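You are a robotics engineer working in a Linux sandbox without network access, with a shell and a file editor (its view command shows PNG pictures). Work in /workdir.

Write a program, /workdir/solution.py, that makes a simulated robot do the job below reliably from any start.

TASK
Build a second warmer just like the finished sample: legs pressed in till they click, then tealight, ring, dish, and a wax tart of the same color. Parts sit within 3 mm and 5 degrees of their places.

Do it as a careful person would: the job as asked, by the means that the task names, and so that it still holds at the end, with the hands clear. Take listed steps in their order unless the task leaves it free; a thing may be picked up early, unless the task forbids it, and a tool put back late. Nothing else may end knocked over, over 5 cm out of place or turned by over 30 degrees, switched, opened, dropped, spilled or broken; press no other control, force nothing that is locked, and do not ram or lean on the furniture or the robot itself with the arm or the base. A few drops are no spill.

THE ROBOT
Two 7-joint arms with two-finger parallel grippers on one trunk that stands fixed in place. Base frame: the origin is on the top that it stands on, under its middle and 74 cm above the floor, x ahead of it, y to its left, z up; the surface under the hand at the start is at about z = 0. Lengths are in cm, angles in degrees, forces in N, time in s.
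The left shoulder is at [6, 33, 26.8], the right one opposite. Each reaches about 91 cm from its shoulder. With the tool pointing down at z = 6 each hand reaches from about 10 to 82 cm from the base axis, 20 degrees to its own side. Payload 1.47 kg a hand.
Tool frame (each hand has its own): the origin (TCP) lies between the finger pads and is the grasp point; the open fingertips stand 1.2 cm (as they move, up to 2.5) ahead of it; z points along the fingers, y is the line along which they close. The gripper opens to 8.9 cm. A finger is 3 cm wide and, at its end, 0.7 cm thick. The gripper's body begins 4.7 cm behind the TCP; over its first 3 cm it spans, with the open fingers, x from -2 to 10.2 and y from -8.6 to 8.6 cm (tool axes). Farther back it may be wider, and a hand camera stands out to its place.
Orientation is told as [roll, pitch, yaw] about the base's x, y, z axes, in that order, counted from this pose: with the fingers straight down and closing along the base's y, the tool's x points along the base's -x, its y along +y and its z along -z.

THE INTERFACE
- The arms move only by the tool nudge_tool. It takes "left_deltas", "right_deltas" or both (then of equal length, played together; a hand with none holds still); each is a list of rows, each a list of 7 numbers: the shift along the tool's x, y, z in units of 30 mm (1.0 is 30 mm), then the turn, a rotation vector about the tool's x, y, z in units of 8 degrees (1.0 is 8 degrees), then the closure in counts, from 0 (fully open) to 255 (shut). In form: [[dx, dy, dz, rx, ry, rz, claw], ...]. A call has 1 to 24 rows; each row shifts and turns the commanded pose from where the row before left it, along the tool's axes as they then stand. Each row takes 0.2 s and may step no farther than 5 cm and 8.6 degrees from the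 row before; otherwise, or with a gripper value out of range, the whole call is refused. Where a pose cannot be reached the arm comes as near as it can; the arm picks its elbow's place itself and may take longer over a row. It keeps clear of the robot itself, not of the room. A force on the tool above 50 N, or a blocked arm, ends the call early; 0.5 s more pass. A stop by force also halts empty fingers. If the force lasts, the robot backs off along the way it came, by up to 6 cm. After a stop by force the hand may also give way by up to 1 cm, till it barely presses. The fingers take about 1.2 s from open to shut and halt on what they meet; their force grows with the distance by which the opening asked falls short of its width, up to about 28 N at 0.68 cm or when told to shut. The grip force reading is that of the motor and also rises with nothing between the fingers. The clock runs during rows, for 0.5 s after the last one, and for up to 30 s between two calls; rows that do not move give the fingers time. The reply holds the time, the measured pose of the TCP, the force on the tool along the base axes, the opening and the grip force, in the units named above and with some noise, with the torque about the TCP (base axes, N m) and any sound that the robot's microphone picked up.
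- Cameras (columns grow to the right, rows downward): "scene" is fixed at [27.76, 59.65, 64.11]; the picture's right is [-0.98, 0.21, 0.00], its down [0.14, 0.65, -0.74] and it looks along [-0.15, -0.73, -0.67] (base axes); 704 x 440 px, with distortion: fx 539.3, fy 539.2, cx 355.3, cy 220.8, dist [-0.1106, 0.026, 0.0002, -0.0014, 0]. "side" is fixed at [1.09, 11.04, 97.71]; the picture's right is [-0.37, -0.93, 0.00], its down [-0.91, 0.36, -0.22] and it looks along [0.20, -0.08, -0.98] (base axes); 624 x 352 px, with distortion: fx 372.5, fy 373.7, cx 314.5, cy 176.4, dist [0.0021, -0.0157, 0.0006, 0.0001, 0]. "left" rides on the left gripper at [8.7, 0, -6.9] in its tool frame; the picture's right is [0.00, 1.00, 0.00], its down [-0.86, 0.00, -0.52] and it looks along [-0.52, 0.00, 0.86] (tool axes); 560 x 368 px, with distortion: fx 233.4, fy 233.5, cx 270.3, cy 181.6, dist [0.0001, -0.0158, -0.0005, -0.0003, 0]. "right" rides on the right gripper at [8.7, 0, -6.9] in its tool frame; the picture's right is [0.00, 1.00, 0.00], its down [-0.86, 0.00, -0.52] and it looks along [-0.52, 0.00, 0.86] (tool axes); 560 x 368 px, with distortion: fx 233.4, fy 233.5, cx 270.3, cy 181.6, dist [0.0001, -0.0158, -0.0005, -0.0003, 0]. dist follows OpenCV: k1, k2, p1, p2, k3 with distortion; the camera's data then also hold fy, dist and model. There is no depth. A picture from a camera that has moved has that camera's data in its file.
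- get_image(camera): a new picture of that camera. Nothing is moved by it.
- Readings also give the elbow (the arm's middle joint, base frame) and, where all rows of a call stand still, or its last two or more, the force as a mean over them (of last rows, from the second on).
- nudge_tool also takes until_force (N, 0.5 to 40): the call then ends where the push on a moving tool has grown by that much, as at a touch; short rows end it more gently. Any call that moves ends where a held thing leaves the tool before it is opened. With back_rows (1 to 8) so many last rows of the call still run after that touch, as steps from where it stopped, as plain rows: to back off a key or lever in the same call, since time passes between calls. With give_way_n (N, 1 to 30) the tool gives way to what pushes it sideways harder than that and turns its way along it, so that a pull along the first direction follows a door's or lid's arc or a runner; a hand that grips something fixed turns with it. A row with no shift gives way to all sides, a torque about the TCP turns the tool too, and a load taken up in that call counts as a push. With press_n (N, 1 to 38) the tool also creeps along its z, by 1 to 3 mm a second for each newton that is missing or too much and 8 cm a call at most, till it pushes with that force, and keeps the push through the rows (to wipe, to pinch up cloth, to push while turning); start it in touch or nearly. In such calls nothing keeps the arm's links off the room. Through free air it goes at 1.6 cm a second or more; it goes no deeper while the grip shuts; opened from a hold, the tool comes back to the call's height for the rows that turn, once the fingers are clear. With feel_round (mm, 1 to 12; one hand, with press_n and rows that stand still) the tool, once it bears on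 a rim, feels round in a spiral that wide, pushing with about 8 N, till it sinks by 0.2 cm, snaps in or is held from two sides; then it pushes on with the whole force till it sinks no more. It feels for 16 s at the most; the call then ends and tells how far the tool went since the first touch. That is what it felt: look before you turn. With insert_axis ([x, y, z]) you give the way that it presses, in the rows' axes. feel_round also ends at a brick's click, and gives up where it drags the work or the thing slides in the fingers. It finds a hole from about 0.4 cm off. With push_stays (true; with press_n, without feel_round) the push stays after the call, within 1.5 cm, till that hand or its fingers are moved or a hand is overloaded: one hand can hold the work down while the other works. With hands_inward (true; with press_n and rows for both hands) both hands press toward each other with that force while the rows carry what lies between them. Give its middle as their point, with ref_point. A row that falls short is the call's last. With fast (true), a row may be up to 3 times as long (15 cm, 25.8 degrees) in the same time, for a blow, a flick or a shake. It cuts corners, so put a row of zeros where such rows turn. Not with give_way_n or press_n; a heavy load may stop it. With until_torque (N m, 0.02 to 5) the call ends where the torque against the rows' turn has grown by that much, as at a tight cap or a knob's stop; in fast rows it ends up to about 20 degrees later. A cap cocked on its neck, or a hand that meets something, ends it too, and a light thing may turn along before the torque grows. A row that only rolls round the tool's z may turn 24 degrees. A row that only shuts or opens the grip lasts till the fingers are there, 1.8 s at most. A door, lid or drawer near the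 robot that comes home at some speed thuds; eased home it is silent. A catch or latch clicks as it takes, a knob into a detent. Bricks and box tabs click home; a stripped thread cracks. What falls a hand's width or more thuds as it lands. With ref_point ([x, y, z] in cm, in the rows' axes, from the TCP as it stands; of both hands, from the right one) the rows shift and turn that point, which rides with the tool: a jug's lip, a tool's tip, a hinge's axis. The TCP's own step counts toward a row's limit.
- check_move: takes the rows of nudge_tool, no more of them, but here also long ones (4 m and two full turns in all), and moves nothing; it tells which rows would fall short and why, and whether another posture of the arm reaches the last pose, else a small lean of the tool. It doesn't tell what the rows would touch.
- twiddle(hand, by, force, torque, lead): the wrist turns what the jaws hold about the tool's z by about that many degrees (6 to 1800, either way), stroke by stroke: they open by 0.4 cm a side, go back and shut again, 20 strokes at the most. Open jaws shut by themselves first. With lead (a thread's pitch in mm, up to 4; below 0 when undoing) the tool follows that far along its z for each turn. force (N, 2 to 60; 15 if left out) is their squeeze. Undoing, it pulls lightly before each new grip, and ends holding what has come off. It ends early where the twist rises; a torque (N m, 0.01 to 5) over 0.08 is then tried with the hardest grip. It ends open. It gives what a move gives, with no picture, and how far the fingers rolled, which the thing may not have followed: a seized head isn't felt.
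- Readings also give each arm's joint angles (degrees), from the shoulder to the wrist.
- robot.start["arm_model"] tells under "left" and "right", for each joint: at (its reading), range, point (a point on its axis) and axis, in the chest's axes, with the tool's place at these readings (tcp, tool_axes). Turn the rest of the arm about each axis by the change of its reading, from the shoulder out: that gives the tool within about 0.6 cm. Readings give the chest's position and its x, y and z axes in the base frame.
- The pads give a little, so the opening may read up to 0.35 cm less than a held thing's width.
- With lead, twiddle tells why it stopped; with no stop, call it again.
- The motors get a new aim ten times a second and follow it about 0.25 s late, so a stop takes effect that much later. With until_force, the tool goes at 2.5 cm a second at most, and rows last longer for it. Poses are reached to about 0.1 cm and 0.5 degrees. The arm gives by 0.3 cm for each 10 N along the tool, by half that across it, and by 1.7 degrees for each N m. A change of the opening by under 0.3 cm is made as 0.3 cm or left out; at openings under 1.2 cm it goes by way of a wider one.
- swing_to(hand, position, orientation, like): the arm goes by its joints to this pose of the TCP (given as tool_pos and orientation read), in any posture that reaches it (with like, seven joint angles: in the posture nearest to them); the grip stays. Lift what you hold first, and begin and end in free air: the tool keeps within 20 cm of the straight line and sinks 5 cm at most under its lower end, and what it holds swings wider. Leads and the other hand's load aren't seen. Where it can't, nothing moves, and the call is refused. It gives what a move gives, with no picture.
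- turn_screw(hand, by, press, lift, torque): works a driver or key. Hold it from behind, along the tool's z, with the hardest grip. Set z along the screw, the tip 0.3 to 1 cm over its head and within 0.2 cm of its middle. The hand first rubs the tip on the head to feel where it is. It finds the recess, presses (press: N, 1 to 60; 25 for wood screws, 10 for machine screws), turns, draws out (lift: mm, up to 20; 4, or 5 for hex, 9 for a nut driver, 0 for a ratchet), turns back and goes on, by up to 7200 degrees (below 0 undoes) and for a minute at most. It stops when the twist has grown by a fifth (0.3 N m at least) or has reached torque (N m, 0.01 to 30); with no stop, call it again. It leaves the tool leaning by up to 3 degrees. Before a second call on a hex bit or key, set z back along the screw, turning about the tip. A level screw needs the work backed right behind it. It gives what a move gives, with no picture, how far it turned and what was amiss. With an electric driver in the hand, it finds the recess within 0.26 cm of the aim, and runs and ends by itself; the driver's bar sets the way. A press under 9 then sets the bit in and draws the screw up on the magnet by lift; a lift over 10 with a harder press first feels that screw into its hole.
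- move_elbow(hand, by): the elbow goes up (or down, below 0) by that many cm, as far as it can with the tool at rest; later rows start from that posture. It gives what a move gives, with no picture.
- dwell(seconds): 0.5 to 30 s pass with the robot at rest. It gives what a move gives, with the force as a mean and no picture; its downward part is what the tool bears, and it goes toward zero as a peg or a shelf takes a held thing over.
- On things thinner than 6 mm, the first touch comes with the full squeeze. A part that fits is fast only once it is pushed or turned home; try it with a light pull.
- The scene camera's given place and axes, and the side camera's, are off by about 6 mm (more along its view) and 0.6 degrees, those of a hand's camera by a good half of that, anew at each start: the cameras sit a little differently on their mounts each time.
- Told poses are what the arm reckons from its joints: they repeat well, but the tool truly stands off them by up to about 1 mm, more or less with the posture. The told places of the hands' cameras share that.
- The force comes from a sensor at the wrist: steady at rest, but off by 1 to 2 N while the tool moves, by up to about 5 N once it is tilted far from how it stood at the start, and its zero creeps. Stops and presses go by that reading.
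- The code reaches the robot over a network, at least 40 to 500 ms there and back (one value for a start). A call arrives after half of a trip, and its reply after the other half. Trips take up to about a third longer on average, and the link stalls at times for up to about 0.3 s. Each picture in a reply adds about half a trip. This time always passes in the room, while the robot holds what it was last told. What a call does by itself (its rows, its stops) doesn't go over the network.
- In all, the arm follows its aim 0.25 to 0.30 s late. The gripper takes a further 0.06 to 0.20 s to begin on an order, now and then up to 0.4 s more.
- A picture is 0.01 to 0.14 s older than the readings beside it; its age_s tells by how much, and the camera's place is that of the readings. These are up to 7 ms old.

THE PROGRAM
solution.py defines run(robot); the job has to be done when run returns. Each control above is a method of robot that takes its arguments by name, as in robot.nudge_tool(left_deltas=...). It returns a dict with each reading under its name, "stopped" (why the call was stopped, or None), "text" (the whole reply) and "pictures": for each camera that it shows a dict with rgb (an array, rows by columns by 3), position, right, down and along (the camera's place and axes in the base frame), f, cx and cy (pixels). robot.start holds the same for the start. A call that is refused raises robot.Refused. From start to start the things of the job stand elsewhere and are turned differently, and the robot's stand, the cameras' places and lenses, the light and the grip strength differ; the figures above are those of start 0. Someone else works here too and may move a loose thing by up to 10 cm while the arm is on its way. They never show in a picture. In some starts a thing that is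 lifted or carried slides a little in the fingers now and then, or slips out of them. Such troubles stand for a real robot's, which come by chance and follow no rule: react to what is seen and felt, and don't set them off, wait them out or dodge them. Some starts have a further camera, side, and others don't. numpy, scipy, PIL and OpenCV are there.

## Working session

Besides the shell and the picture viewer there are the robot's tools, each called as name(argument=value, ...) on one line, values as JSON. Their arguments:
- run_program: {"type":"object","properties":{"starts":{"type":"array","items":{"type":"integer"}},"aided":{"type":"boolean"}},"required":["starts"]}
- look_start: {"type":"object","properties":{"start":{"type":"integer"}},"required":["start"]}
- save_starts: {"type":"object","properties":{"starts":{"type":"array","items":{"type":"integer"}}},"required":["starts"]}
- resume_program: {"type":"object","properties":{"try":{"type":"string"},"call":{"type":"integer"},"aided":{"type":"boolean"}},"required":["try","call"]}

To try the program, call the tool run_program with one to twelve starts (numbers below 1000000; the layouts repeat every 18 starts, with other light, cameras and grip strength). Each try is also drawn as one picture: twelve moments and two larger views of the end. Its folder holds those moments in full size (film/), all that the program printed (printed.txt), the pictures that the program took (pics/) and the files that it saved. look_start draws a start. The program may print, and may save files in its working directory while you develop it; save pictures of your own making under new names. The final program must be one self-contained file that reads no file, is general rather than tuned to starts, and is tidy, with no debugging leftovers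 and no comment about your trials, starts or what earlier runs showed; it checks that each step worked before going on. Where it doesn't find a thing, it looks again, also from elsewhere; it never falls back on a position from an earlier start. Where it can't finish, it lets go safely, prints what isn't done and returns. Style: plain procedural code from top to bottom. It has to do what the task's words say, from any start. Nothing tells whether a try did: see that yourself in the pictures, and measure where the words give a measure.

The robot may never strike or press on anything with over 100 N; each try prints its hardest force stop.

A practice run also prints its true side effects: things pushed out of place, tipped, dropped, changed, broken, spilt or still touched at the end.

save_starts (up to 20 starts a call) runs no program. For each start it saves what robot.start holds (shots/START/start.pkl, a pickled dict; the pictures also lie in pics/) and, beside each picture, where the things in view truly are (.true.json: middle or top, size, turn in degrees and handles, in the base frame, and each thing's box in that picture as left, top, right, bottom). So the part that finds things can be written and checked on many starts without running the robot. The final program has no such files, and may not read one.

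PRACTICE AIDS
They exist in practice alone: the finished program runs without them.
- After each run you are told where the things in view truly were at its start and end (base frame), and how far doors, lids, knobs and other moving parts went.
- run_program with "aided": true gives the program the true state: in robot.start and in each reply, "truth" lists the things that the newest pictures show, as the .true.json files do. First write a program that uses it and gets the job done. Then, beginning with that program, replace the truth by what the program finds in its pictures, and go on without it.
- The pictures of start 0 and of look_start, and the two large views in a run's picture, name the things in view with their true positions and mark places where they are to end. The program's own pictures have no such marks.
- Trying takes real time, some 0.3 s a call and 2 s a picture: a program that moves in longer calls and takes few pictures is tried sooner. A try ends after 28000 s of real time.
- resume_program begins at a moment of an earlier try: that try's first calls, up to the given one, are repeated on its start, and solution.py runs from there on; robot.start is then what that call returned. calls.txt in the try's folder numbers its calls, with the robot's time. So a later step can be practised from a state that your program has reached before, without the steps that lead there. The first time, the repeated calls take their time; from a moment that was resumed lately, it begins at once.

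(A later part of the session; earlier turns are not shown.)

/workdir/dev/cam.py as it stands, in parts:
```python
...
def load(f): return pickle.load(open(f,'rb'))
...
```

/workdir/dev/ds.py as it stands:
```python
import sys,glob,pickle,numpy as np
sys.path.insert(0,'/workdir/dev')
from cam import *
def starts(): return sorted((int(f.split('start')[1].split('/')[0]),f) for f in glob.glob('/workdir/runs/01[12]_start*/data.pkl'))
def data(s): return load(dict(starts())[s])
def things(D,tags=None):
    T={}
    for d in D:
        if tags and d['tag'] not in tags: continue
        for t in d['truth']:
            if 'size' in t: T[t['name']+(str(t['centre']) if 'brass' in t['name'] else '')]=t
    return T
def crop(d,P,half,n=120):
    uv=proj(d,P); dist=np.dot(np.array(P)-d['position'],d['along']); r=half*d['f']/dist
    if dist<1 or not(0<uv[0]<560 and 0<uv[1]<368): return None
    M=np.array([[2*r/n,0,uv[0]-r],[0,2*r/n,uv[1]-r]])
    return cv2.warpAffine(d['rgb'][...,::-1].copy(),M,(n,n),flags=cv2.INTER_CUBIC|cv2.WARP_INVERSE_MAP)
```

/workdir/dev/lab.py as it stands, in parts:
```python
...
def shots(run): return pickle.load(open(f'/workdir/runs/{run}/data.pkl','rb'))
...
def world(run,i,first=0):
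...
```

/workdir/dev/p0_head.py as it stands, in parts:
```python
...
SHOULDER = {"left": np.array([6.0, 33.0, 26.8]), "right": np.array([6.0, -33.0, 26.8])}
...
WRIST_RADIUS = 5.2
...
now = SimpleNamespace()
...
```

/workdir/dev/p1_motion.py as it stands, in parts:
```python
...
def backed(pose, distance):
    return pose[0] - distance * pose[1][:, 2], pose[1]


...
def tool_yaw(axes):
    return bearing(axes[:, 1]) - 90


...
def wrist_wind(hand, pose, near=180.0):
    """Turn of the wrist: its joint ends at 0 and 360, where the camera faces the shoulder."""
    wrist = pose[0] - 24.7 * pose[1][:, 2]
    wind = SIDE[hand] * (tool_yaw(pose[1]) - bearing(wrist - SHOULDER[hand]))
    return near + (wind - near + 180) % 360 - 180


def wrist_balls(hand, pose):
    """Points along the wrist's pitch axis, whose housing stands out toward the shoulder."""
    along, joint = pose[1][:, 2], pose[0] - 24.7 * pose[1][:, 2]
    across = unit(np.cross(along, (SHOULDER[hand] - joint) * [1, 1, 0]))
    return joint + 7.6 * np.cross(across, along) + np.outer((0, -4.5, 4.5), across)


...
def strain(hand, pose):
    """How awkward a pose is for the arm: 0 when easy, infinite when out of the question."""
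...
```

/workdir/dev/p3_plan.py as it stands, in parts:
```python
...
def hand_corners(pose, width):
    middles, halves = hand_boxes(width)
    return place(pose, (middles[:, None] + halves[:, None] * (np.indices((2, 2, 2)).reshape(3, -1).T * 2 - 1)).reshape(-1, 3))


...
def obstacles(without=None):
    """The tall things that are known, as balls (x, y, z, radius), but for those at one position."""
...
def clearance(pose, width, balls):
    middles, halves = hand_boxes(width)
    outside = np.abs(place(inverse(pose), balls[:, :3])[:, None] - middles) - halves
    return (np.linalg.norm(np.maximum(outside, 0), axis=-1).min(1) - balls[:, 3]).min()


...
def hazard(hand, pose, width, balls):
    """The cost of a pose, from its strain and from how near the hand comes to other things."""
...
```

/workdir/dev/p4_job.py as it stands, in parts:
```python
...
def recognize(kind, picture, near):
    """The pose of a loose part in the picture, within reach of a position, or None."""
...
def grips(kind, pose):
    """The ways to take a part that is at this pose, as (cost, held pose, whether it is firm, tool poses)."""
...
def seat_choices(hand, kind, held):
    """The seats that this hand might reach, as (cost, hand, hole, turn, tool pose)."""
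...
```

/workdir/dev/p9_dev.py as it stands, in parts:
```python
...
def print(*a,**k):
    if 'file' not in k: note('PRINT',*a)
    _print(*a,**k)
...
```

View /workdir/start0/pics/000_scene.png

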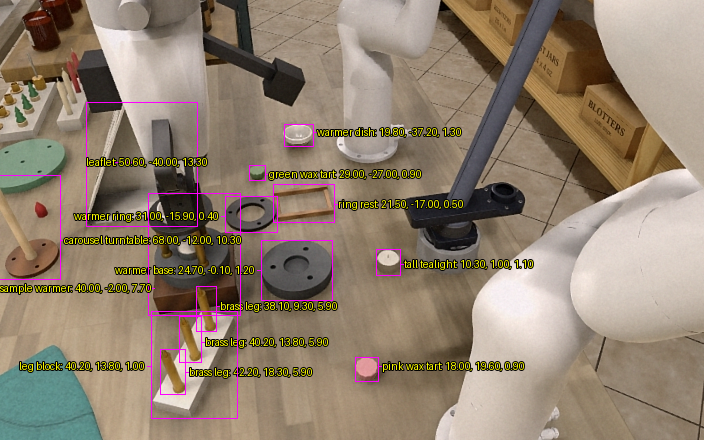

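```bash
cd /workdir; cat > /tmp/a.py <<'E'
import sys; sys.path.insert(0,'/workdir/dev')
from lab import *
p=world('032_start30',39)
pose=recognize('ring',p,np.array([22.6,-30.3,0]))
print(pose[0], now.base[0], now.sample, now.standing)
now.standing=[]
balls=obstacles(without=pose[0])
for cost,held,firm,tools in grips('ring',pose):
    on=[round(c[0],1) for c in seat_choices('right','ring',held)]
    for tool in tools:
        w=wrist_balls('right',tool); reach=w[0]-SHOULDER['right']
        wr=(np.linalg.norm(w[:,None]-balls[:,:3],axis=-1)-balls[:,3]).min()-WRIST_RADIUS
        print(on,tool[0],round(tool_yaw(tool[1])),'len',round(np.linalg.norm(reach),1),'wind',round(wrist_wind('right',tool)),'strain',round(strain('right',tool),1),'wr',round(wr,1),'cl',round(clearance(tool,4,balls),1),'minz',hand_corners(tool,4)[:,2].min().round(2), hazard('right',tool,4,balls).__round__(1), hazard('right',backed(tool,7.5),4,balls).__round__(1))
E
python3 /tmp/a.py; grep -E "grip ring" runs/0*_start12/log.txt; grep -c "check right" runs/032_start30/moves.txt; awk '$1>365 && $1<373' runs/032_start30/moves.txt | cut -c1-260 | head -40
```

```text
[ 22.54 -30.29   0.65] [ 16.91 -15.22   0.05] [ 44.8 -16.6   0. ] [array([32.5,  4.1,  0. ]), array([35.8, -5.2,  0. ]), array([34. , -0.7,  0. ])]
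[np.float64(0.7), np.float64(0.9), np.float64(2.0)] [ 19.17 -31.61   2.77] -67 len 2.0 wind 71 strain inf wr -7.7 cl -0.8 minz -0.13 inf inf
[np.float64(0.7), np.float64(0.9), np.float64(2.0)] [ 24.69 -32.34   3.61] 52 len 7.4 wind 307 strain inf wr -2.2 cl 3.1 minz 0.71 inf inf
[np.float64(0.7), np.float64(0.9), np.float64(2.0)] [ 22.53 -27.14   3.43] -187 len 6.2 wind 209 strain inf wr -3.4 cl 2.2 minz 0.63 inf inf
[np.float64(0.6), np.float64(1.4), inf] [ 20.19 -32.94   2.89] -37 len 3.0 wind 33 strain inf wr -6.7 cl -1.2 minz -0.02 inf inf
[np.float64(0.6), np.float64(1.4), inf] [ 25.31 -30.78   3.75] 83 len 8.1 wind 283 strain inf wr -1.5 cl 5.5 minz 0.84 inf inf
[np.float64(0.6), np.float64(1.4), inf] [ 20.88 -27.37   3.16] -157 len 4.6 wind 181 strain inf wr -5.0 cl 2.2 minz 0.41 inf inf
[np.float64(1.0), np.float64(0.7), np.float64(1.9)] [ 18.94 -29.95   2.78] -97 len 2.1 wind 112 strain inf wr -7.7 cl -1.0 minz -0.13 inf inf
[np.float64(1.0), np.float64(0.7), np.float64(1.9)] [ 23.37 -33.36   3.38] 23 len 6.1 wind 333 strain inf wr -3.5 cl 1.8 minz 0.62 inf inf
[np.float64(1.0), np.float64(0.7), np.float64(1.9)] [ 24.06 -27.78   3.65] -217 len 7.4 wind 234 strain inf wr -2.1 cl 3.2 minz 0.74 inf inf
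[np.float64(1.4), np.float64(0.6), inf] [ 22.53 -27.14   3.43] -7 len 6.2 wind 29 strain inf wr -3.4 cl 2.3 minz 0.63 inf inf
[np.float64(1.4), np.float64(0.6), inf] [ 19.17 -31.61   2.77] -247 len 2.0 wind 251 strain inf wr -7.7 cl -0.8 minz -0.13 inf inf
[np.float64(1.4), np.float64(0.6), inf] [ 24.69 -32.34   3.61] -128 len 7.4 wind 127 strain inf wr -2.2 cl 3.0 minz 0.71 inf inf
[np.float64(1.0), np.float64(0.7), np.float64(2.4)] [ 20.88 -27.37   3.16] 23 len 4.6 wind 1 strain inf wr -5.0 cl -1.1 minz 0.41 inf inf
[np.float64(1.0), np.float64(0.7), np.float64(2.4)] [ 20.19 -32.94   2.89] -217 len 3.0 wind 213 strain inf wr -6.7 cl -1.3 minz -0.02 inf inf
[np.float64(1.0), np.float64(0.7), np.float64(2.4)] [ 25.31 -30.78   3.75] -97 len 8.1 wind 103 strain inf wr -1.5 cl 4.3 minz 0.84 inf inf
[np.float64(1.8), np.float64(0.6), np.float64(3.4)] [ 24.06 -27.78   3.65] -37 len 7.4 wind 54 strain inf wr -2.1 cl 1.6 minz 0.74 inf inf
[np.float64(1.8), np.float64(0.6), np.float64(3.4)] [ 18.94 -29.95   2.78] 83 len 2.1 wind 292 strain inf wr -7.7 cl -1.0 minz -0.13 inf inf
[np.float64(1.8), np.float64(0.6), np.float64(3.4)] [ 23.37 -33.36   3.38] -157 len 6.1 wind 153 strain inf wr -3.5 cl 2.3 minz 0.62 inf inf
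runs/022_start12/log.txt:345 #35 grip ring left cost 8.13 yaw 52.22 lean 9.30 crowd 3.64 at [1.62 2.81 2.65] True 
runs/022_start12/log.txt:366 #37 grip ring left cost 3.61 yaw -180.71 lean 9.06 crowd 2.29 at [1.62 2.81 2.65] True 
39
365.6 right 7 {} [28.07, -29.02, 15.71] [-0.3, -15.2, -164.9] F [0.9, -0.2, 0.7] w 4.4 q56 9 72 el 54  
366.4 right 1 {} [28.04, -28.92, 11.29] [-0.2, -15.2, -165.3] F [0.9, -0.2, 0.6] w 4.4 q56 10 62 el 55  
366.4 check right route [ 12. -80.  33.] -255.0 [16, 17, 22, 28, 33, 33] every row is in reach
370.8 right 16 {} [11.93, -79.99, 33.01] [0.2, -0.1, 105.2] F [-0.5, 0.1, 0.4] w 4.4 q56 -1 80 el 56  
371.6 right 1 {} [12.01, -79.99, 33.01] [-0.3, 0.2, 104.8] F [0.0, 0.0, 0.4] w 4.4 q56 0 80 el 56  
372.5 check left route [ 23.5 -32.5  11. ] 52.4 [33, 29, 24, 20, 15, 15, 11] left hand would fall short: row 6, 7, 8, 9 (row 6: the arm would meet the other arm; short by 7.8 cm and 14.0 degrees; no clear posture reaches the last pose from here; it does with t
372.5 check left route [ 21.4 -27.4  10.8] -187.0 [33, 29, 24, 20, 15, 15, 11] left hand would fall short: row 6, 7, 8, 9 (row 6: the arm would meet the other arm; short by 8.8 cm and 6.0 degrees; no clear posture reaches the last pose from here; it does with 
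372.5 check left route [ 23.5 -32.5  11. ] -127.6 [33, 29, 24, 20, 15, 15, 11] left hand would fall short: row 6, 7, 8, 9 (row 6: the arm would meet the other arm; short by 8.8 cm and 2.0 degrees; no clear posture reaches the last pose from here; it does with 
372.5 check left route [ 21.4 -27.4  10.8] -7.0 [33, 29, 24, 20, 15, 15, 11] left hand would fall short: row 6, 7, 8, 9 (row 6: the arm would meet the other arm; short by 8.2 cm and 20.0 degrees; no clear posture reaches the last pose from here; it does with t
372.5 check left route [ 22.9 -28.   11.1] -216.9 [33, 29, 24, 20, 15, 15, 11] left hand would fall short: row 6, 7, 8, 9 (row 6: the arm would meet the other arm; short by 9.4 cm and 10.0 degrees; no clear posture reaches the last pose from here; it does with
372.5 check left route [ 24.2 -31.   11.2] 82.6 [33, 29, 24, 20, 16, 15, 11] left hand would fall short: row 6, 7, 8, 9 (row 6: the arm would meet the other arm; short by 10.3 cm and 16.0 degrees; no clear posture reaches the last pose from here; it does with 
372.5 check left route [ 22.9 -28.   11.1] -36.9 [33, 29, 24, 20, 15, 15, 11] left hand would fall short: row 6, 7, 8, 9 (row 6: the arm would meet the other arm; short by 7.8 cm and 21.0 degrees; no clear posture reaches the last pose from here; it does with 
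372.5 check left route [ 19.7 -27.6  10.6] -157.4 [33, 29, 24, 20, 15, 15, 11] left hand would fall short: row 6, 7, 8, 9 (row 6: the arm would meet the other arm; short by 9.2 cm and 4.0 degrees; no clear posture reaches the last pose from here; it does with 
372.5 check left route [ 24.2 -31.   11.2] -97.4 [33, 29, 24, 20, 16, 15, 11] left hand would fall short: row 6, 7, 8, 9 (row 6: the arm would meet the other arm; short by 9.2 cm and 1.0 degrees; no clear posture reaches the last pose from here; it does with t
372.5 check left route [ 20.2 -29.   12.3] -30.0 [33, 29, 25, 21, 16, 14, 12] left hand would fall short: row 6, 7 (row 6: the arm would meet the other arm; short by 8.7 cm and 22.0 degrees; no clear posture reaches the last pose from here; it does with the to
372.5 check left route [ 23.8 -28.   12.3] -120.0 [33, 29, 25, 21, 16, 14, 12] every row is in reach
```

```bash
cd /workdir; grep -E "ring" runs/022_start12/log.txt | cut -c1-160; ls shots | tr '\n' ' '; python3 - <<'E'
import json,glob
for s in range(0,40):
    T={}
    for f in glob.glob(f'/workdir/shots/{s}/pics/*.true.json')+glob.glob(f'/workdir/shots/{s}/*.true.json'):
        d=json.load(open(f)); d=d if isinstance(d,list) else d.get('things',d)
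        for t in d: T[t['name']]=t
    if T: print(s,*[f"{n.split()[-1]} {T[n]['centre']} t{T[n]['tilt']}" for n in ('warmer ring','ring rest','warmer dish','tall tealight','warmer base') if n in T])
E
```

```text
65 #7 survey [44.50 -16.90 0.00] [-0.05 0.41] standing 3 base 0.94 [ 18. -15.] ring 0.84 [ 23. -30.] dish 0.91 [ 15. -49.] tealight 0.94 [21.  3.] tart 0.93 [54
331 #35 recognize ring 0.82 [22.47 -30.32 0.62]  | err [-0.13 -0.02 -0.08] tilt 9 yaw 23
345 #35 grip ring left cost 8.13 yaw 52.22 lean 9.30 crowd 3.64 at [1.62 2.81 2.65] True 
346 #36 pregrasp ring 0.80 [22.62 -30.39 0.73]  | err [0.02 -0.09 0.03] tilt 9 yaw 23
355 #36 PRINT Setback: the ring slipped out of the fingers. 
362 #37 recognize ring 0.74 [22.51 -31.65 0.60]  | err [0.01 -0.15 -0.10] tilt 9 yaw 29
366 #37 grip ring left cost 3.61 yaw -180.71 lean 9.06 crowd 2.29 at [1.62 2.81 2.65] True 
367 #38 pregrasp ring 0.81 [22.50 -31.69 0.56]  | err [-0.00 -0.19 -0.14] tilt 9 yaw 29
380 #39 load ring 0.82 [-0.08 -0.18 0.06] in tool [0.07 3.39 2.72] [16.82 -15.40 19.17]  | err [-0.08 -0.10 -0.03] tilt 1 yaw 102
388 #39 feel ring 0 0 left -0.00 True off [-0.05 -0.06] 
396 #40 seated ring 0.83 [0.00 -0.01 0.01] 0.84 [16.87 -15.35 9.55]  | err [-0.03 -0.15 -0.05] tilt 0 yaw 102
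0 1 10 11 12 13 14 15 16 17 2 3 4 5 6 7 8 9 0 ring [31.0, -15.9, 0.4] t0 rest [21.5, -17.0, 0.5] t0 dish [19.8, -37.2, 1.3] t0 tealight [10.3, 1.0, 1.1] t0 base [24.7, -0.1, 1.2] t0
1 ring [18.7, -15.7, 1.4] t0 dish [21.6, -31.1, 1.3] t0 tealight [32.1, 29.4, 1.1] t0 base [18.3, 2.1, 1.2] t0
2 ring [37.1, -13.1, 0.4] t0 rest [26.5, -12.0, 0.5] t0 dish [8.4, -15.3, 1.3] t0 tealight [22.6, 36.2, 1.1] t0 base [16.4, 3.3, 1.2] t0
3 ring [35.2, -26.4, 1.4] t0 rest [30.6, -26.0, 0.5] t0 dish [6.5, -22.6, 1.3] t0 tealight [12.2, -13.5, 1.1] t0 base [27.5, -9.9, 1.2] t0
4 ring [41.5, -55.6, 0.4] t0 rest [55.5, -46.3, 0.5] t0 dish [53.6, -70.4, 1.3] t0 tealight [22.0, -43.9, 1.1] t0 base [45.2, -37.7, 1.2] t0
5 ring [54.3, -61.9, 0.4] t0 rest [48.4, -39.3, 0.5] t0 dish [41.7, -49.6, 1.3] t0 tealight [15.3, -0.1, 1.1] t0 base [34.3, -32.7, 1.2] t0
6 ring [27.9, -23.1, 1.4] t0 rest [23.3, -24.2, 0.5] t0 dish [31.5, -46.9, 1.3] t0 tealight [12.7, 17.7, 1.1] t0 base [16.9, -6.2, 1.2] t0
7 ring [35.5, -32.8, 1.4] t0 rest [31.6, -31.0, 0.5] t0 dish [25.9, -47.6, 1.3] t0 tealight [9.3, 9.0, 1.1] t0 base [30.2, -13.8, 1.2] t0
8 ring [27.1, -21.0, 1.4] t0 rest [26.5, -22.0, 0.5] t0 dish [10.5, -19.3, 1.3] t0 tealight [13.8, 11.5, 1.1] t0 base [16.5, -3.7, 1.2] t0
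9 ring [19.3, -13.5, 1.0] t8 rest [26.5, -17.0, 0.5] t0 dish [17.4, -29.9, 1.3] t0 tealight [46.2, 10.4, 1.1] t0 base [19.1, 4.6, 1.2] t0
10 ring [14.9, -14.9, 0.4] t0 rest [26.5, -12.0, 0.5] t0 dish [9.9, 9.1, 1.3] t0 tealight [25.1, 7.9, 1.1] t0 base [22.7, -28.5, 1.2] t0
11 ring [38.1, -26.7, 0.4] t0 rest [26.5, -27.0, 0.5] t0 dish [23.6, -46.9, 1.3] t0 tealight [24.8, 5.4, 1.1] t0 base [24.2, -8.1, 1.2] t0
12 ring [22.6, -30.3, 1.1] t9 rest [26.5, -32.0, 0.5] t0 dish [14.9, -49.0, 1.3] t0 tealight [21.3, 2.8, 1.1] t0 base [16.9, -15.2, 1.2] t0
13 ring [20.9, -23.3, 1.4] t0 rest [17.3, -24.5, 0.5] t0 dish [24.2, -38.7, 1.3] t0 tealight [27.6, 11.8, 1.1] t0 base [17.0, -2.4, 1.2] t0
14 ring [21.9, -25.1, 1.4] t0 rest [19.8, -25.1, 0.5] t0 dish [25.3, -44.4, 1.3] t0 tealight [15.3, 9.6, 1.1] t0 base [22.2, -2.1, 1.2] t0
15 ring [28.4, -36.2, 1.1] t9 rest [33.4, -35.6, 0.5] t0 dish [20.3, -58.5, 1.3] t0 tealight [11.6, 13.3, 1.1] t0 base [19.8, -20.5, 1.2] t0
16 ring [24.9, -32.5, 1.4] t8 rest [21.9, -34.5, 0.5] t0 dish [22.9, -53.0, 1.3] t0 tealight [24.3, 11.5, 1.1] t0 base [16.9, -11.5, 1.2] t0
17 ring [62.5, -52.3, 0.4] t0 rest [48.4, -39.2, 0.5] t0 dish [38.3, -52.1, 1.3] t0 tealight [14.5, -17.5, 1.1] t0 base [28.4, -33.0, 1.2] t0
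```

```bash
cd /workdir; python3 - <<'E'
import sys; sys.path.insert(0,'/workdir/dev')
from lab import *
D=shots('032_start30')
ims=[cv2.cvtColor(np.uint8(D[i]['rgb']),cv2.COLOR_RGB2BGR) for i in (39,40)]
cv2.imwrite('/workdir/dev/v.png',np.hstack(ims))
E
```

```text
(no output)
```

View /workdir/dev/v.png

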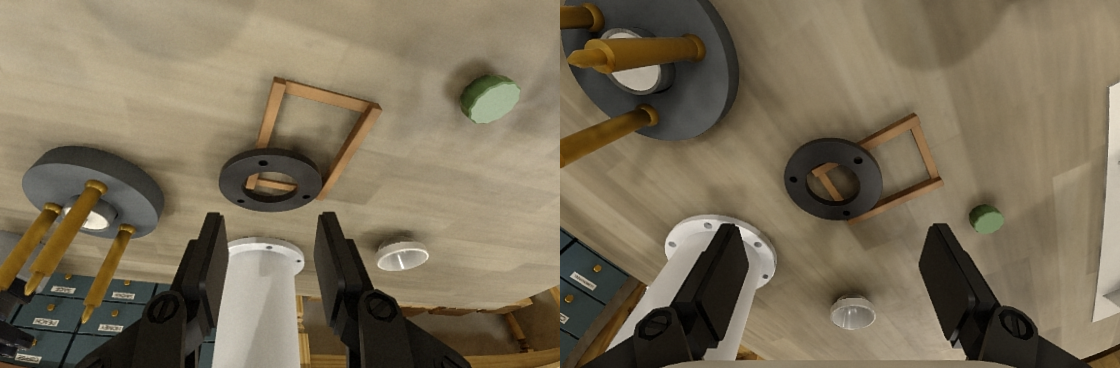

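```bash
cd /workdir; awk '$1>331 && $1<347' runs/022_start12/moves.txt | cut -c1-200 | head -12; grep -n -E "36[5-9]\.|37[0-3]\." runs/032_start30/calls.txt | cut -c1-120 | head -12; cat dev/x_shove.py
```

```text
331.1 right 1 {} [28.03, -28.67, 11.23] [0.0, -15.2, -165.2] F [0.4, 0.0, -0.7] w 4.39  
331.1 check right route [ 20. -62.  32.] -230.0 [16, 18, 25, 32, 32] every row is in reach
334.6 right 12 {} [19.93, -62.06, 31.98] [-0.1, -0.2, 129.8] F [0.6, -0.1, -0.1] w 4.39  
335.4 right 1 {} [19.98, -62.08, 31.99] [-0.2, -0.1, 130.0] F [0.6, 0.0, -0.1] w 4.39  
336.6 check left route [ 23.4 -32.6  11. ] 52.2 [32, 28, 24, 19, 22, 22, 11] every row is in reach
342.1 left 24 {} [24.95, -25.02, 22.27] [-6.2, -6.4, 67.2] F [0.5, -0.1, -0.1] w 8.87  
343.3 left 2 {} [23.48, -32.54, 22.23] [-6.4, -6.9, 53.0] F [0.4, -0.3, -0.3] w 8.87  
344.6 left 3 {} [23.49, -32.56, 11.1] [-6.6, -6.9, 53.1] F [-0.1, -0.9, 0.7] w 8.87  
346.2 left 1 {} [23.47, -32.55, 11.02] [-6.5, -6.9, 53.0] F [0.0, 0.2, 0.1] w 4.01  
296:296 365.6 s nudge_tool
297:297 366.4 s nudge_tool
298:298 366.4 s get_image
299:299 366.9 s check_move
300:300 370.8 s nudge_tool
301:301 371.6 s nudge_tool
302:302 372.5 s move_elbow
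303:303 372.6 s check_move
304:304 372.7 s check_move
305:305 372.8 s check_move
306:306 372.9 s check_move
307:307 373.0 s check_move
_R=pickle.load(open('/workdir/runs/023_start8/data.pkl','rb'))
def get_ready():
    for d in _R: now.mount[d['hand']]=d['mount']
    now.base=_R[-1]['base']; now.filled=[0,1,2]; now.placed=['tealight','ring','dish']; now.wax=_R[-1]['wax']; now.calibrated=set(HANDS)
    now.standing=[]; now.sample=np.array([45.,-7,0]); now.bulk=np.full((300,600),50.); now.sightings={k:[] for k in LOOKS}; find_work()
def tidy_up(): pass
def install_leg(n): pass
def meas(hand):
    p=look_at(seat_pose('tart')[0]+1.7*UP,16,[hand])
    now.placed.append('tart'); q,w=fit([e for e in work_edges()][:-2],[p],[now.base],(0.5,0.5,0.1,0,0,3)); now.placed.pop(); now.base=w
    qd,d=fit(EDGES['dish'],[p],[seat_pose('dish')],(0.3,0.3,0,0,0,0))
    qt,t=fit(EDGES['tart'],[p],[seat_pose('tart')],(0.3,0.3,0,0,0,0))
    note('EXP',q,qd,qt,'base',w[0][:2],'dish',(d[0]-w[0])[:2],'tart',(t[0]-w[0])[:2]); return t[0],(t[0]-w[0])*[1,1,0]
def install(kind):
    if kind!='tart': return
    hand='right'
    for force,goal in ((3,(0,0)),(3,(0,0)),(3,(0,.3)),(2,(0,0)),(1.5,(-.4,0)),(3,(0,0)),(5,(0,-.3)),(5,(0,0)),(3,(.6,0)),(3,(0,0))):
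        t,off=meas(hand); way=np.r_[goal,0]-off
        tool=(t+(1.7+tip_length(0))*UP,tool_axes(tool_yaw(now.aim[hand][1])))
        set_opening(hand,0)
        go_to(hand,raised(tool,2.5))
        left=lower(hand,raised(tool,-0.5),2,1.2)
        a=measured(hand)[0]
        play(hand,[[0]*6+[255]]*3,press_n=force); f0=now.reading[hand+'_ft_force']; now.aim[hand]=measured(hand)
        play(hand,rows_through(hand,[(now.aim[hand][0]+way,now.aim[hand][1])],0.06,8),press_n=force)
        note('EXP push',force,way[:2],'left',left,'moved',measured(hand)[0]-a,f0,now.reading[hand+'_ft_force'])
        now.aim[hand]=measured(hand); move(hand,[raised(now.aim[hand],3)],1.0); set_opening(hand,5)
    meas(hand)
```

```bash
cd /workdir; grep -v "check " runs/032_start28/moves.txt | awk '$1>560' | awk '{split($0,a,"q56"); n=split(a[2],b," "); if (b[2]<15 || b[1]>150 || b[1]<-150 || $0 ~ /above 50|blocked/) print}' | cut -c1-175 | head -30; grep -E "PRINT|survey" runs/032_start28/log.txt | cut -c1-110 | tail -22
```

```text
2090.2 left 24 {} [22.54, -18.87, 16.06] [-2.1, 49.1, 141.6] F [1.4, -0.1, 0.5] w 1.59 q56 109 -34 el 51  
2092.6 left 5 {} [11.56, -19.91, 15.95] [-0.6, 58.9, 178.2] F [0.3, 0.6, 0.5] w 1.59 q56 108 -94 el 36  
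2093.5 left 2 {} [11.28, -19.91, 13.91] [-0.6, 59.0, 178.1] F [-0.6, 0.6, 0.7] w 1.59 q56 108 -93 el 35  
2094.3 left 2 {} [11.29, -19.91, 13.93] [-0.5, 59.0, 178.6] F [-0.5, 0.6, 1.1] w 1.59 q56 108 -94 el 35  
2095.5 left 1 {} [11.29, -19.91, 13.93] [-0.5, 59.0, 178.6] F [-0.2, 0.7, 0.8] w 3.21 q56 108 -94 el 35  
2096.4 left 4 {} [11.28, -19.92, 15.19] [-0.5, 59.0, 178.6] F [-0.4, 0.6, 0.5] w 3.21 q56 108 -94 el 35  
2097.6 left 24 {} [11.28, -19.92, 15.18] [-0.5, 59.0, 178.6] F [-0.4, 0.7, 1.0] w 3.21 q56 108 -94 el 35  
2098.5 left 3 {} [13.24, -18.09, 19.07] [5.0, 56.2, -174.8] F [-0.5, 0.0, 0.7] w 3.21 q56 116 -89 el 41  
2099.7 left 23 {} [13.1, -8.13, 20.48] [9.0, 50.7, -165.0] F [-0.6, 0.7, 0.7] w 3.21 q56 122 -86 el 49  
2100.5 left 20 {} [13.11, -8.16, 20.46] [8.8, 50.7, -165.1] F [-0.7, 0.3, 0.7] w 3.21 q56 122 -86 el 49  
2101.6 left 1 {} [13.11, -8.16, 20.45] [8.8, 50.7, -165.1] F [-0.9, 0.6, 0.6] w 3.99 q56 122 -86 el 49  
2102.7 left 1 {} [13.11, -8.16, 20.44] [8.8, 50.7, -165.1] F [-0.4, 0.5, 0.6] w 4.8 q56 122 -86 el 49  
2108.4 left 24 {} [42.34, 11.98, 31.97] [-1.1, 3.9, 149.1] F [0.2, -0.1, -0.2] w 4.8 q56 174 -79 el 54  
2113.6 left 21 {} [11.9, 79.9, 32.85] [0.2, 0.0, -105.1] F [0.6, -0.4, -0.4] w 4.8 q56 159 -95 el 47  
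2114.5 left 1 {} [11.92, 79.93, 32.86] [-0.4, 0.3, -104.6] F [-0.2, 0.0, 0.4] w 4.8 q56 158 -95 el 47  
518 #51 PRINT Setback: the fingers did not get round the leg. 
547 #55 PRINT Setback: the fingers did not get round the leg. 
586 #59 PRINT Setback: the fingers did not get round the leg. 
697 #77 survey [44.80 3.20 0.00] [-0.02 0.39] standing 1 base 0.61 [ 23. -21.] ring 0.85 [ 15. -15.] dish 0.92
725 #80 PRINT Setback: the warmer is no longer where it was. 
886 #96 survey [44.80 2.90 0.00] [-0.02 0.39] standing 0 base 0.60 [ 23. -22.] ring 0.89 [ 15. -15.] dish 0.92
1063 #116 survey [44.80 3.20 0.00] [-0.02 0.39] standing 0 base 0.52 [ 22. -22.] ring 0.87 [ 15. -15.] dish 0.
1080 #117 PRINT Setback: the left arm fell short of its goal. 
1105 #120 PRINT Setback: no hand can reach the leg. 
1131 #123 PRINT Setback: no hand can reach the leg. 
1245 #137 survey [45.10 3.20 0.00] [-0.02 0.39] standing 0 base 0.51 [ 22. -22.] ring 0.85 [ 15. -15.] dish 0.
1274 #139 PRINT Setback: the right arm fell short of its goal. 
1370 #153 survey [44.80 2.90 0.00] [-0.02 0.39] standing 0 base 0.58 [ 22. -22.] ring 0.84 [ 15. -15.] dish 0.
1532 #173 survey [44.80 3.20 0.00] [-0.02 0.39] standing 0 base 0.47 [ 22. -22.] ring 0.89 [ 15. -15.] dish 0.
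1570 #178 PRINT Setback: the left arm fell short of its goal. 
1747 #203 survey [45.10 3.20 0.00] [-0.02 0.39] standing 0 base 0.47 [ 22. -21.] ring 0.85 [ 15. -15.] dish 0.
1842 #214 PRINT Setback: the right arm was stopped. 
1913 #219 PRINT Setback: the right arm fell short of its goal. 
2043 #233 survey [44.20 28.40 0.00] [-0.02 0.39] standing 0 base 0.55 [ 22. -22.] ring 0.87 [ 15. -15.] dish 0
2094 #239 PRINT Setback: the left arm fell short of its goal. 
2100 #239 PRINT Setback: the left arm fell short of its goal. 
2115 #239 PRINT Not done: leg 3, tealight, ring, dish, tart, centering the tart. 
```

```bash
cd /workdir; for r in "1070 1082" "1262 1276" "1560 1572" "1832 1844" "1900 1915"; do set -- $r; awk -v a=$1 -v b=$2 '$1>a && $1<b' runs/032_start28/moves.txt | grep -v "would fall short" | cut -c1-190 | tail -7; echo; done; grep -E "bar |fallen" runs/032_start28/log.txt | awk '$1>880' | cut -c1-130 | head -24
```

```text
1072.6 left 21 {} [27.67, -26.65, 16.24] [-0.3, 0.0, -164.9] F [0.1, 0.1, -0.2] w 3.15 q56 55 84 el 40  
1074.1 left 1 {} [27.84, -26.71, 16.51] [0.0, 0.3, -165.4] F [0.3, 0.6, 0.0] w 3.15 q56 55 84 el 40  
1074.1 check left route [ 22.1 -19.9  10.9] -240.0 [17, 16, 16, 11] every row is in reach
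1077.6 left 11 {} [22.14, -19.87, 15.5] [0.1, 0.2, 119.9] F [0.0, 0.4, 0.4] w 3.15 q56 45 70 el 47  
1078.5 left 2 {} [22.68, -19.72, 11.72] [-0.4, 0.0, 120.5] F [2.9, 8.0, 14.8] w 3.39 q56 48 66 el 45  
1079.8 left 1 {} [21.89, -20.11, 10.41] [0.5, 0.2, 119.7] F [3.6, 1.1, 5.5] w 3.48 q56 49 65 el 45  

1263.5 check right route [ 48.4 -64.   19.8] -105.0 [32, 32, 32, 32, 32, 20] every row is in reach
1269.3 right 24 {} [42.93, -71.16, 31.76] [-0.2, -15.1, 177.7] F [0.2, -0.4, 1.0] w 3.03 q56 -12 98 el 52  
1272.1 right 11 {} [48.46, -63.96, 31.82] [-0.2, -15.0, -104.9] F [0.2, -0.2, 0.9] w 3.09 q56 -17 74 el 56  
1273.3 right 3 {} [48.98, -63.98, 21.47] [1.6, -11.7, -104.8] F [-2.5, 1.8, 26.1] w 3.03 q56 -16 57 el 55  
1274.2 right 1 {} [49.0, -64.03, 21.23] [1.7, -12.4, -104.6] F [-1.3, 5.6, 43.6] w 3.03 q56 -18 56 el 55  
1275.2 right 1 {} [48.98, -64.05, 21.25] [1.6, -12.5, -104.6] F [1.3, 4.7, 43.2] w 3.84 q56 -18 57 el 55  
1275.2 check right route [ 39.1 -68.1  21.7] -90.0 [21, 22, 22] every row is in reach

1561.1 left 17 {} [24.62, -24.31, 16.11] [0.1, -0.1, 105.1] F [0.5, 0.1, 0.1] w 5.88 q56 -35 70 el 47  
1561.9 left 1 {} [24.62, -24.32, 16.1] [0.0, -0.1, 105.0] F [0.0, -0.4, -0.1] w 5.88 q56 -35 70 el 47  
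1561.9 check left route [ 23.8 -18.1  10.9] -105.0 [16, 15, 15, 15, 11] every row is in reach
1567.4 left 22 {} [23.84, -18.09, 15.16] [0.2, 0.1, -105.1] F [0.1, -0.2, -0.1] w 5.88 q56 -13 56 el 53  
1568.2 left 1 {} [23.68, -18.18, 11.47] [-0.4, -0.2, -105.5] F [-2.6, 4.5, 10.6] w 6.09 q56 -16 52 el 52  
1569.5 left 1 {} [23.39, -18.21, 11.15] [-0.8, -0.2, -105.6] F [-8.7, 7.2, 17.9] w 6.36 q56 -16 51 el 52  

1833.9 right 13 {} [26.07, -24.78, 24.6] [0.0, -14.9, 135.1] F [-0.4, 0.3, 0.8] w 3.93 q56 -5 83 el 48  
1835.3 right 4 {} [26.05, -24.8, 10.11] [0.2, -15.1, 135.2] F [-0.2, -0.1, 1.0] w 3.93 q56 -11 54 el 52  
1835.3 check right route [ 23.1 -17.6  10.1] -90.0 [23, 23, 23, 10] every row is in reach
1840.6 right 21 {} [23.13, -17.56, 22.74] [-0.1, -15.0, -90.1] F [0.0, 0.1, 1.2] w 3.93 q56 -24 88 el 51  
1842.0 right 3 {} [23.12, -17.15, 12.36] [-0.4, -15.1, -89.9] F [-2.3, -0.6, 0.4] w 3.96 q56 -30 68 el 53  stopped in row 3 (right hand): the force on the tool passed its limit at 50 N (the 
1843.0 right 1 {} [23.2, -17.09, 12.41] [-0.4, -15.1, -89.9] F [-0.2, 0.3, 1.0] w 4.77 q56 -30 68 el 53  

1903.8 right 5 {} [61.1, -73.38, 10.89] [0.1, 15.1, 75.0] F [-0.2, 0.4, 1.2] w 4.77 q56 20 60 el 41  
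1903.8 check right route [ 58.7 -65.9  14.3] -75.0 [32, 32, 32, 31, 20, 14] every row is in reach
1906.2 right 24 {} [60.99, -73.46, 31.07] [0.2, 15.2, 74.6] F [-0.2, 0.5, 1.1] w 4.77 q56 18 99 el 39  
1907.0 right 9 {} [61.01, -73.42, 31.03] [0.7, 15.0, 76.8] F [-0.2, 0.5, 1.2] w 4.77 q56 17 99 el 39  
1912.2 right 20 {} [58.76, -66.48, 15.62] [-3.0, -13.3, -62.6] F [-0.2, 0.7, 1.1] w 4.77 q56 80 85 el 32  
1913.1 right 2 {} [58.73, -66.52, 15.58] [-2.8, -13.8, -63.2] F [-0.2, 0.7, 1.1] w 4.77 q56 86 90 el 29  
1914.9 right 1 {} [58.81, -66.33, 15.47] [-2.9, -13.8, -63.2] F [-0.2, 0.6, 1.4] w 5.55 q56 88 92 el 28  

901 #97 bar 0.53 0 [72.90 -75.10 0.70] 
920 #99 bar 0.53 21 [72.20 -75.70 0.70] 
920 #99 bar 0.50 0 [62.90 -74.20 0.70] 
920 #99 fallen 0.11 0.12 0.40 0.24 0.18 0.19 [1.00 0.07 -0.00] [62.59 -73.76 0.81]  | err [36.79 -50.56 -5.49] tilt 0 yaw 35
924 #100 bar 0.50 0 [76.80 -76.60 0.70] 
958 #102 bar 0.44 6 [76.10 -76.30 0.70] 
958 #102 bar 0.52 0 [68.00 -73.90 0.70] 
958 #102 fallen 0.11 0.10 0.27 0.37 0.16 0.10 [-1.00 0.04 -0.05] [68.21 -74.47 -0.01]  | err [42.41 -51.27 -6.31] tilt 0 yaw 35
962 #103 bar 0.53 6 [49.20 -74.20 0.70] 
990 #105 bar 0.76 0 [44.30 -75.10 0.70] 
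990 #105 bar 0.53 0 [45.20 -74.20 0.70] 
990 #105 fallen 0.26 0.25 0.31 0.24 0.25 0.30 [1.00 0.05 0.00] [45.01 -74.65 0.08]  | err [19.21 -51.45 -6.22] tilt 0 yaw 35
992 #106 bar 0.68 0 [73.20 -77.80 0.70] 
1015 #108 bar 0.38 0 [69.20 -74.80 0.70] 
1015 #108 bar 0.45 0 [64.70 -79.60 0.70] 
1015 #108 fallen 0.21 0.17 0.13 0.16 0.16 0.18 [1.00 0.06 -0.00] [69.01 -74.44 0.15]  | err [43.21 -51.24 -6.15] tilt 0 yaw 35
1074 #117 bar 0.93 9 [21.30 -18.50 0.70] 
1088 #118 bar 0.93 12 [21.30 -19.10 0.70] 
1105 #120 bar 0.91 15 [21.20 -18.60 0.70] 
1105 #120 bar 0.77 6 [22.70 -21.30 0.70] 
1105 #120 fallen 0.40 0.36 0.23 0.41 0.56 0.35 [-0.97 -0.26 -0.05] [21.51 -20.03 3.24]  | err [-0.69 -0.03 0.14] tilt 92 yaw 12
1119 #121 bar 0.90 102 [19.91 -12.63 0.70] 
1131 #123 bar 1.00 15 [21.31 -20.23 0.70] 
1131 #123 bar 0.37 0 [22.21 -22.63 0.70] 
```

```bash
cd /workdir; awk '$1>455 && $1<730' runs/032_start28/log.txt | grep -v -E "in base|bar " | sed 's/  | err/ err/' | cut -c1-150 | head -44; python3 - <<'E'
import sys; sys.path.insert(0,'/workdir/dev')
from lab import *
D=shots('032_start28')
ims=[cv2.cvtColor(np.uint8(D[i]['rgb']),cv2.COLOR_RGB2BGR) for i in (49,50,51,55)]
cv2.imwrite('/workdir/dev/v.png',np.vstack([np.hstack(ims[:2]),np.hstack(ims[2:])]))
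E
```

```text
467 #46 fallen 0.44 0.15 0.45 0.31 0.47 0.77 [-0.98 0.20 -0.02] [21.00 -26.22 3.35] err [0.00 0.08 0.25] tilt 92 yaw 55
478 #46 grip leg left cost 13.74 yaw -191.37 lean 1.14 crowd 0.00 at [1.97 0.00 -0.30] False 
480 #47 pregrasp leg 0.79 [25.55 -27.10 3.37] err [4.55 -0.80 4.87] tilt 92 yaw 55
490 #47 drag [0.50 0.87 0.00] 1.56 [2.21 3.84 0.08] 
494 #47 PRINT Setback: the leg could not be got clear. 
509 #50 fallen 0.40 0.29 0.21 0.33 0.47 0.64 [-1.00 0.06 -0.03] [23.20 -22.68 3.15] err [-0.00 0.12 0.05] tilt 92 yaw 63
513 #50 grip leg left cost 12.49 yaw -183.28 lean 16.26 crowd 1.59 at [2.34 0.00 3.05] True 
515 #51 pregrasp leg 0.81 [27.82 -22.99 3.29] err [4.62 -0.19 4.79] tilt 92 yaw 63
518 #51 PRINT Setback: the fingers did not get round the leg. 
532 #54 fallen 0.21 0.29 0.35 0.22 0.65 0.49 [-1.00 0.04 -0.04] [23.12 -22.66 3.15] err [0.02 0.14 0.05] tilt 92 yaw 64
543 #54 grip leg left cost 13.23 yaw -2.45 lean 15.82 crowd 1.59 at [2.34 -0.00 3.05] True 
544 #55 pregrasp leg 0.74 [27.71 -22.90 3.34] err [4.61 -0.10 4.84] tilt 92 yaw 64
547 #55 PRINT Setback: the fingers did not get round the leg. 
567 #58 fallen 0.39 0.24 0.22 0.29 0.52 0.65 [-1.00 0.04 -0.03] [23.07 -22.67 3.19] err [-0.03 0.13 0.09] tilt 92 yaw 66
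582 #58 grip leg right cost 14.85 yaw -182.34 lean 16.12 crowd 1.60 at [2.34 0.00 3.05] True 
583 #59 pregrasp leg 0.74 [27.66 -23.03 3.33] err [4.56 -0.23 4.83] tilt 92 yaw 66
586 #59 PRINT Setback: the fingers did not get round the leg. 
602 #62 fallen 0.24 0.34 0.28 0.36 0.69 0.51 [-1.00 0.02 -0.03] [22.86 -22.85 3.20] err [-0.04 -0.05 0.10] tilt 92 yaw 68
608 #62 grip leg right cost 16.13 yaw -0.96 lean 10.36 crowd 0.00 at [2.25 -0.00 0.18] False 
609 #63 pregrasp leg 0.76 [27.57 -22.90 3.31] err [4.67 -0.10 4.81] tilt 92 yaw 68
619 #63 drag [0.00 1.00 0.00] 1.56 [-0.04 4.41 -0.00] 
637 #66 fallen 0.26 0.34 0.21 0.48 0.50 0.30 [0.17 -0.15 0.97] [23.35 -19.45 5.09] err [0.45 -0.35 1.99] tilt 92 yaw 76
637 #66 recognize leg 0.79 [22.21 -18.15 1.30] err [-0.19 -0.25 -0.40] tilt 0 yaw 33
650 #69 fallen 0.20 0.26 0.31 0.35 0.40 0.76 [0.00 0.00 1.00] [22.42 -17.93 6.41] err [0.02 -0.03 0.11] tilt 0 yaw 33
697 #77 survey [44.80 3.20 0.00] [-0.02 0.39] standing 1 base 0.61 [ 23. -21.] ring 0.85 [ 15. -15.] dish 0.92 [10.  9.] tealight 0.95 [25.  8.] tart 
706 #78 recognize leg 0.94 [37.61 31.18 1.30] err [0.01 0.08 -0.00] tilt 0 yaw 109
709 #78 grip leg left cost 0.69 yaw -180.00 lean 0.00 crowd 0.00 at [0.00 0.00 7.73] True 
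710 #79 pregrasp leg 0.94 [37.59 31.19 1.30] err [-0.01 0.09 0.00] tilt 0 yaw 109
725 #80 load leg 0.92 [0.15 0.14 0.11] in tool [-0.10 -0.15 7.64] [26.44 -28.84 5.31] err [0.14 0.06 0.11] tilt 1 yaw 42
725 #80 work 0.09 [22.45 -28.29 0.01] 116.26 err [-0.15 -6.79 0.01] tilt 0 yaw 93
725 #80 PRINT Setback: the warmer is no longer where it was. 
```

View /workdir/dev/v.png

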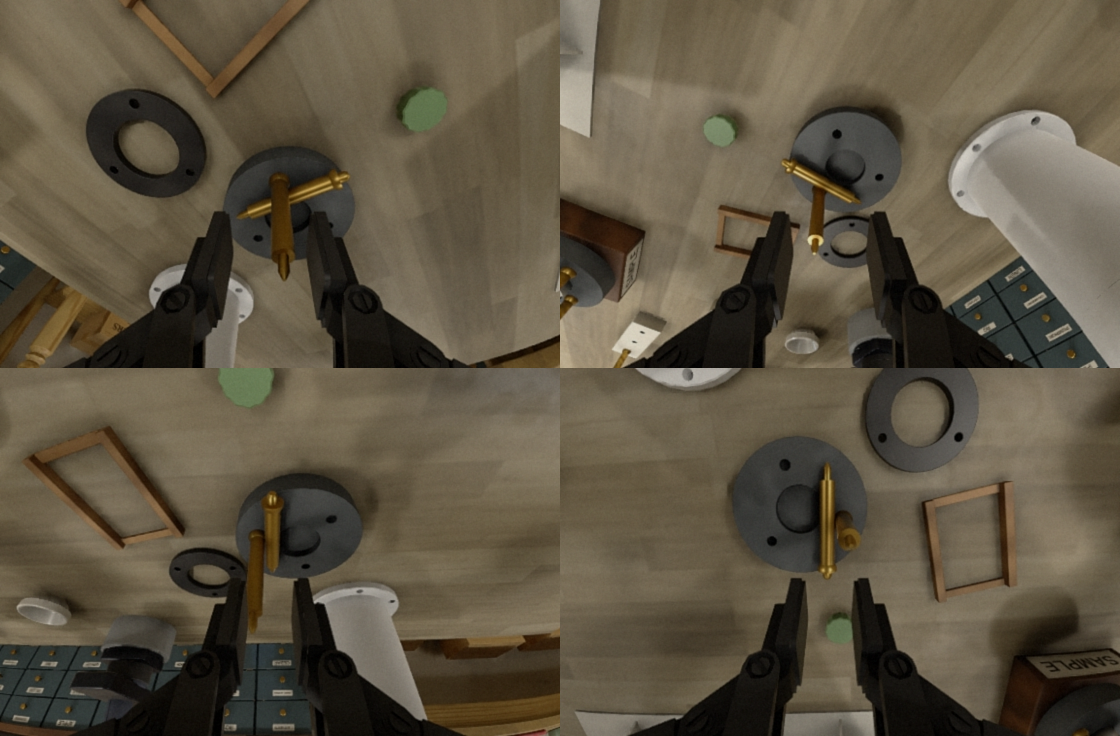

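```bash
cd /workdir; grep -E "fallen|PRINT|DROP" runs/032_start32/log.txt | sed 's/  | err/ err/' | cut -c1-150 | head -8;  grep -E "fallen|PRINT|grip " runs/032_start19/log.txt | sed 's/  | err/ err/' | cut -c1-150 | tail -12 | head -6; python3 - <<'E'
import sys,re; sys.path.insert(0,'/workdir/dev')
from lab import *
ims=[]
for run in ('032_start32','032_start19'):
    D=shots(run); i=[int(m) for m in re.findall(r'#(\d+) fallen',open(f'/workdir/runs/{run}/log.txt').read())][-2]; print(i)
    ims+=[cv2.cvtColor(np.uint8(D[k]['rgb']),cv2.COLOR_RGB2BGR) for k in (i-1,i)]
cv2.imwrite('/workdir/dev/v.png',np.vstack([np.hstack(ims[:2]),np.hstack(ims[2:])]))
E
```

```text
140 #18 FORCED DROP leg [18.67 -1.70 12.93] 
140 #18 DROP ended brass  [-16.7   1.7   0.7] tilt 92; 
140 #18 PRINT Setback: the leg slipped out of the fingers. 
164 #21 fallen 0.45 0.67 0.46 0.35 0.65 0.45 [-0.09 -1.00 -0.01] [5.69 -0.37 0.77] err [0.09 0.03 0.07] tilt 92 yaw 81
175 #21 PRINT Setback: no hand can reach the leg. 
197 #24 fallen 0.33 0.64 0.32 0.61 0.35 0.36 [-0.08 -1.00 -0.00] [5.72 -0.44 0.79] err [0.12 -0.04 0.09] tilt 92 yaw 81
209 #24 PRINT Setback: no hand can reach the leg. 
227 #27 fallen 0.51 0.65 0.46 0.68 0.65 0.44 [-0.09 -1.00 -0.00] [5.71 -0.41 0.83] err [0.11 -0.01 0.13] tilt 92 yaw 81
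308 #37 grip leg right cost 17.37 yaw -129.64 lean 33.34 crowd 3.10 at [2.43 0.00 6.98] True 
313 #38 PRINT Setback: the fingers did not get round the leg. 
329 #41 fallen 0.29 0.64 0.50 0.63 0.63 0.49 [-0.64 -0.77 -0.03] [12.47 5.04 0.71] err [-0.03 -0.06 0.01] tilt 92 yaw 59
349 #41 grip leg left cost 18.89 yaw 50.38 lean 33.47 crowd 3.08 at [2.43 -0.00 6.98] True 
355 #42 PRINT Setback: the fingers did not get round the leg. 
373 #45 fallen 0.52 0.66 0.49 0.66 0.63 0.49 [-0.64 -0.77 -0.03] [12.52 4.94 0.73] err [0.02 -0.16 0.03] tilt 92 yaw 59
36
45
```

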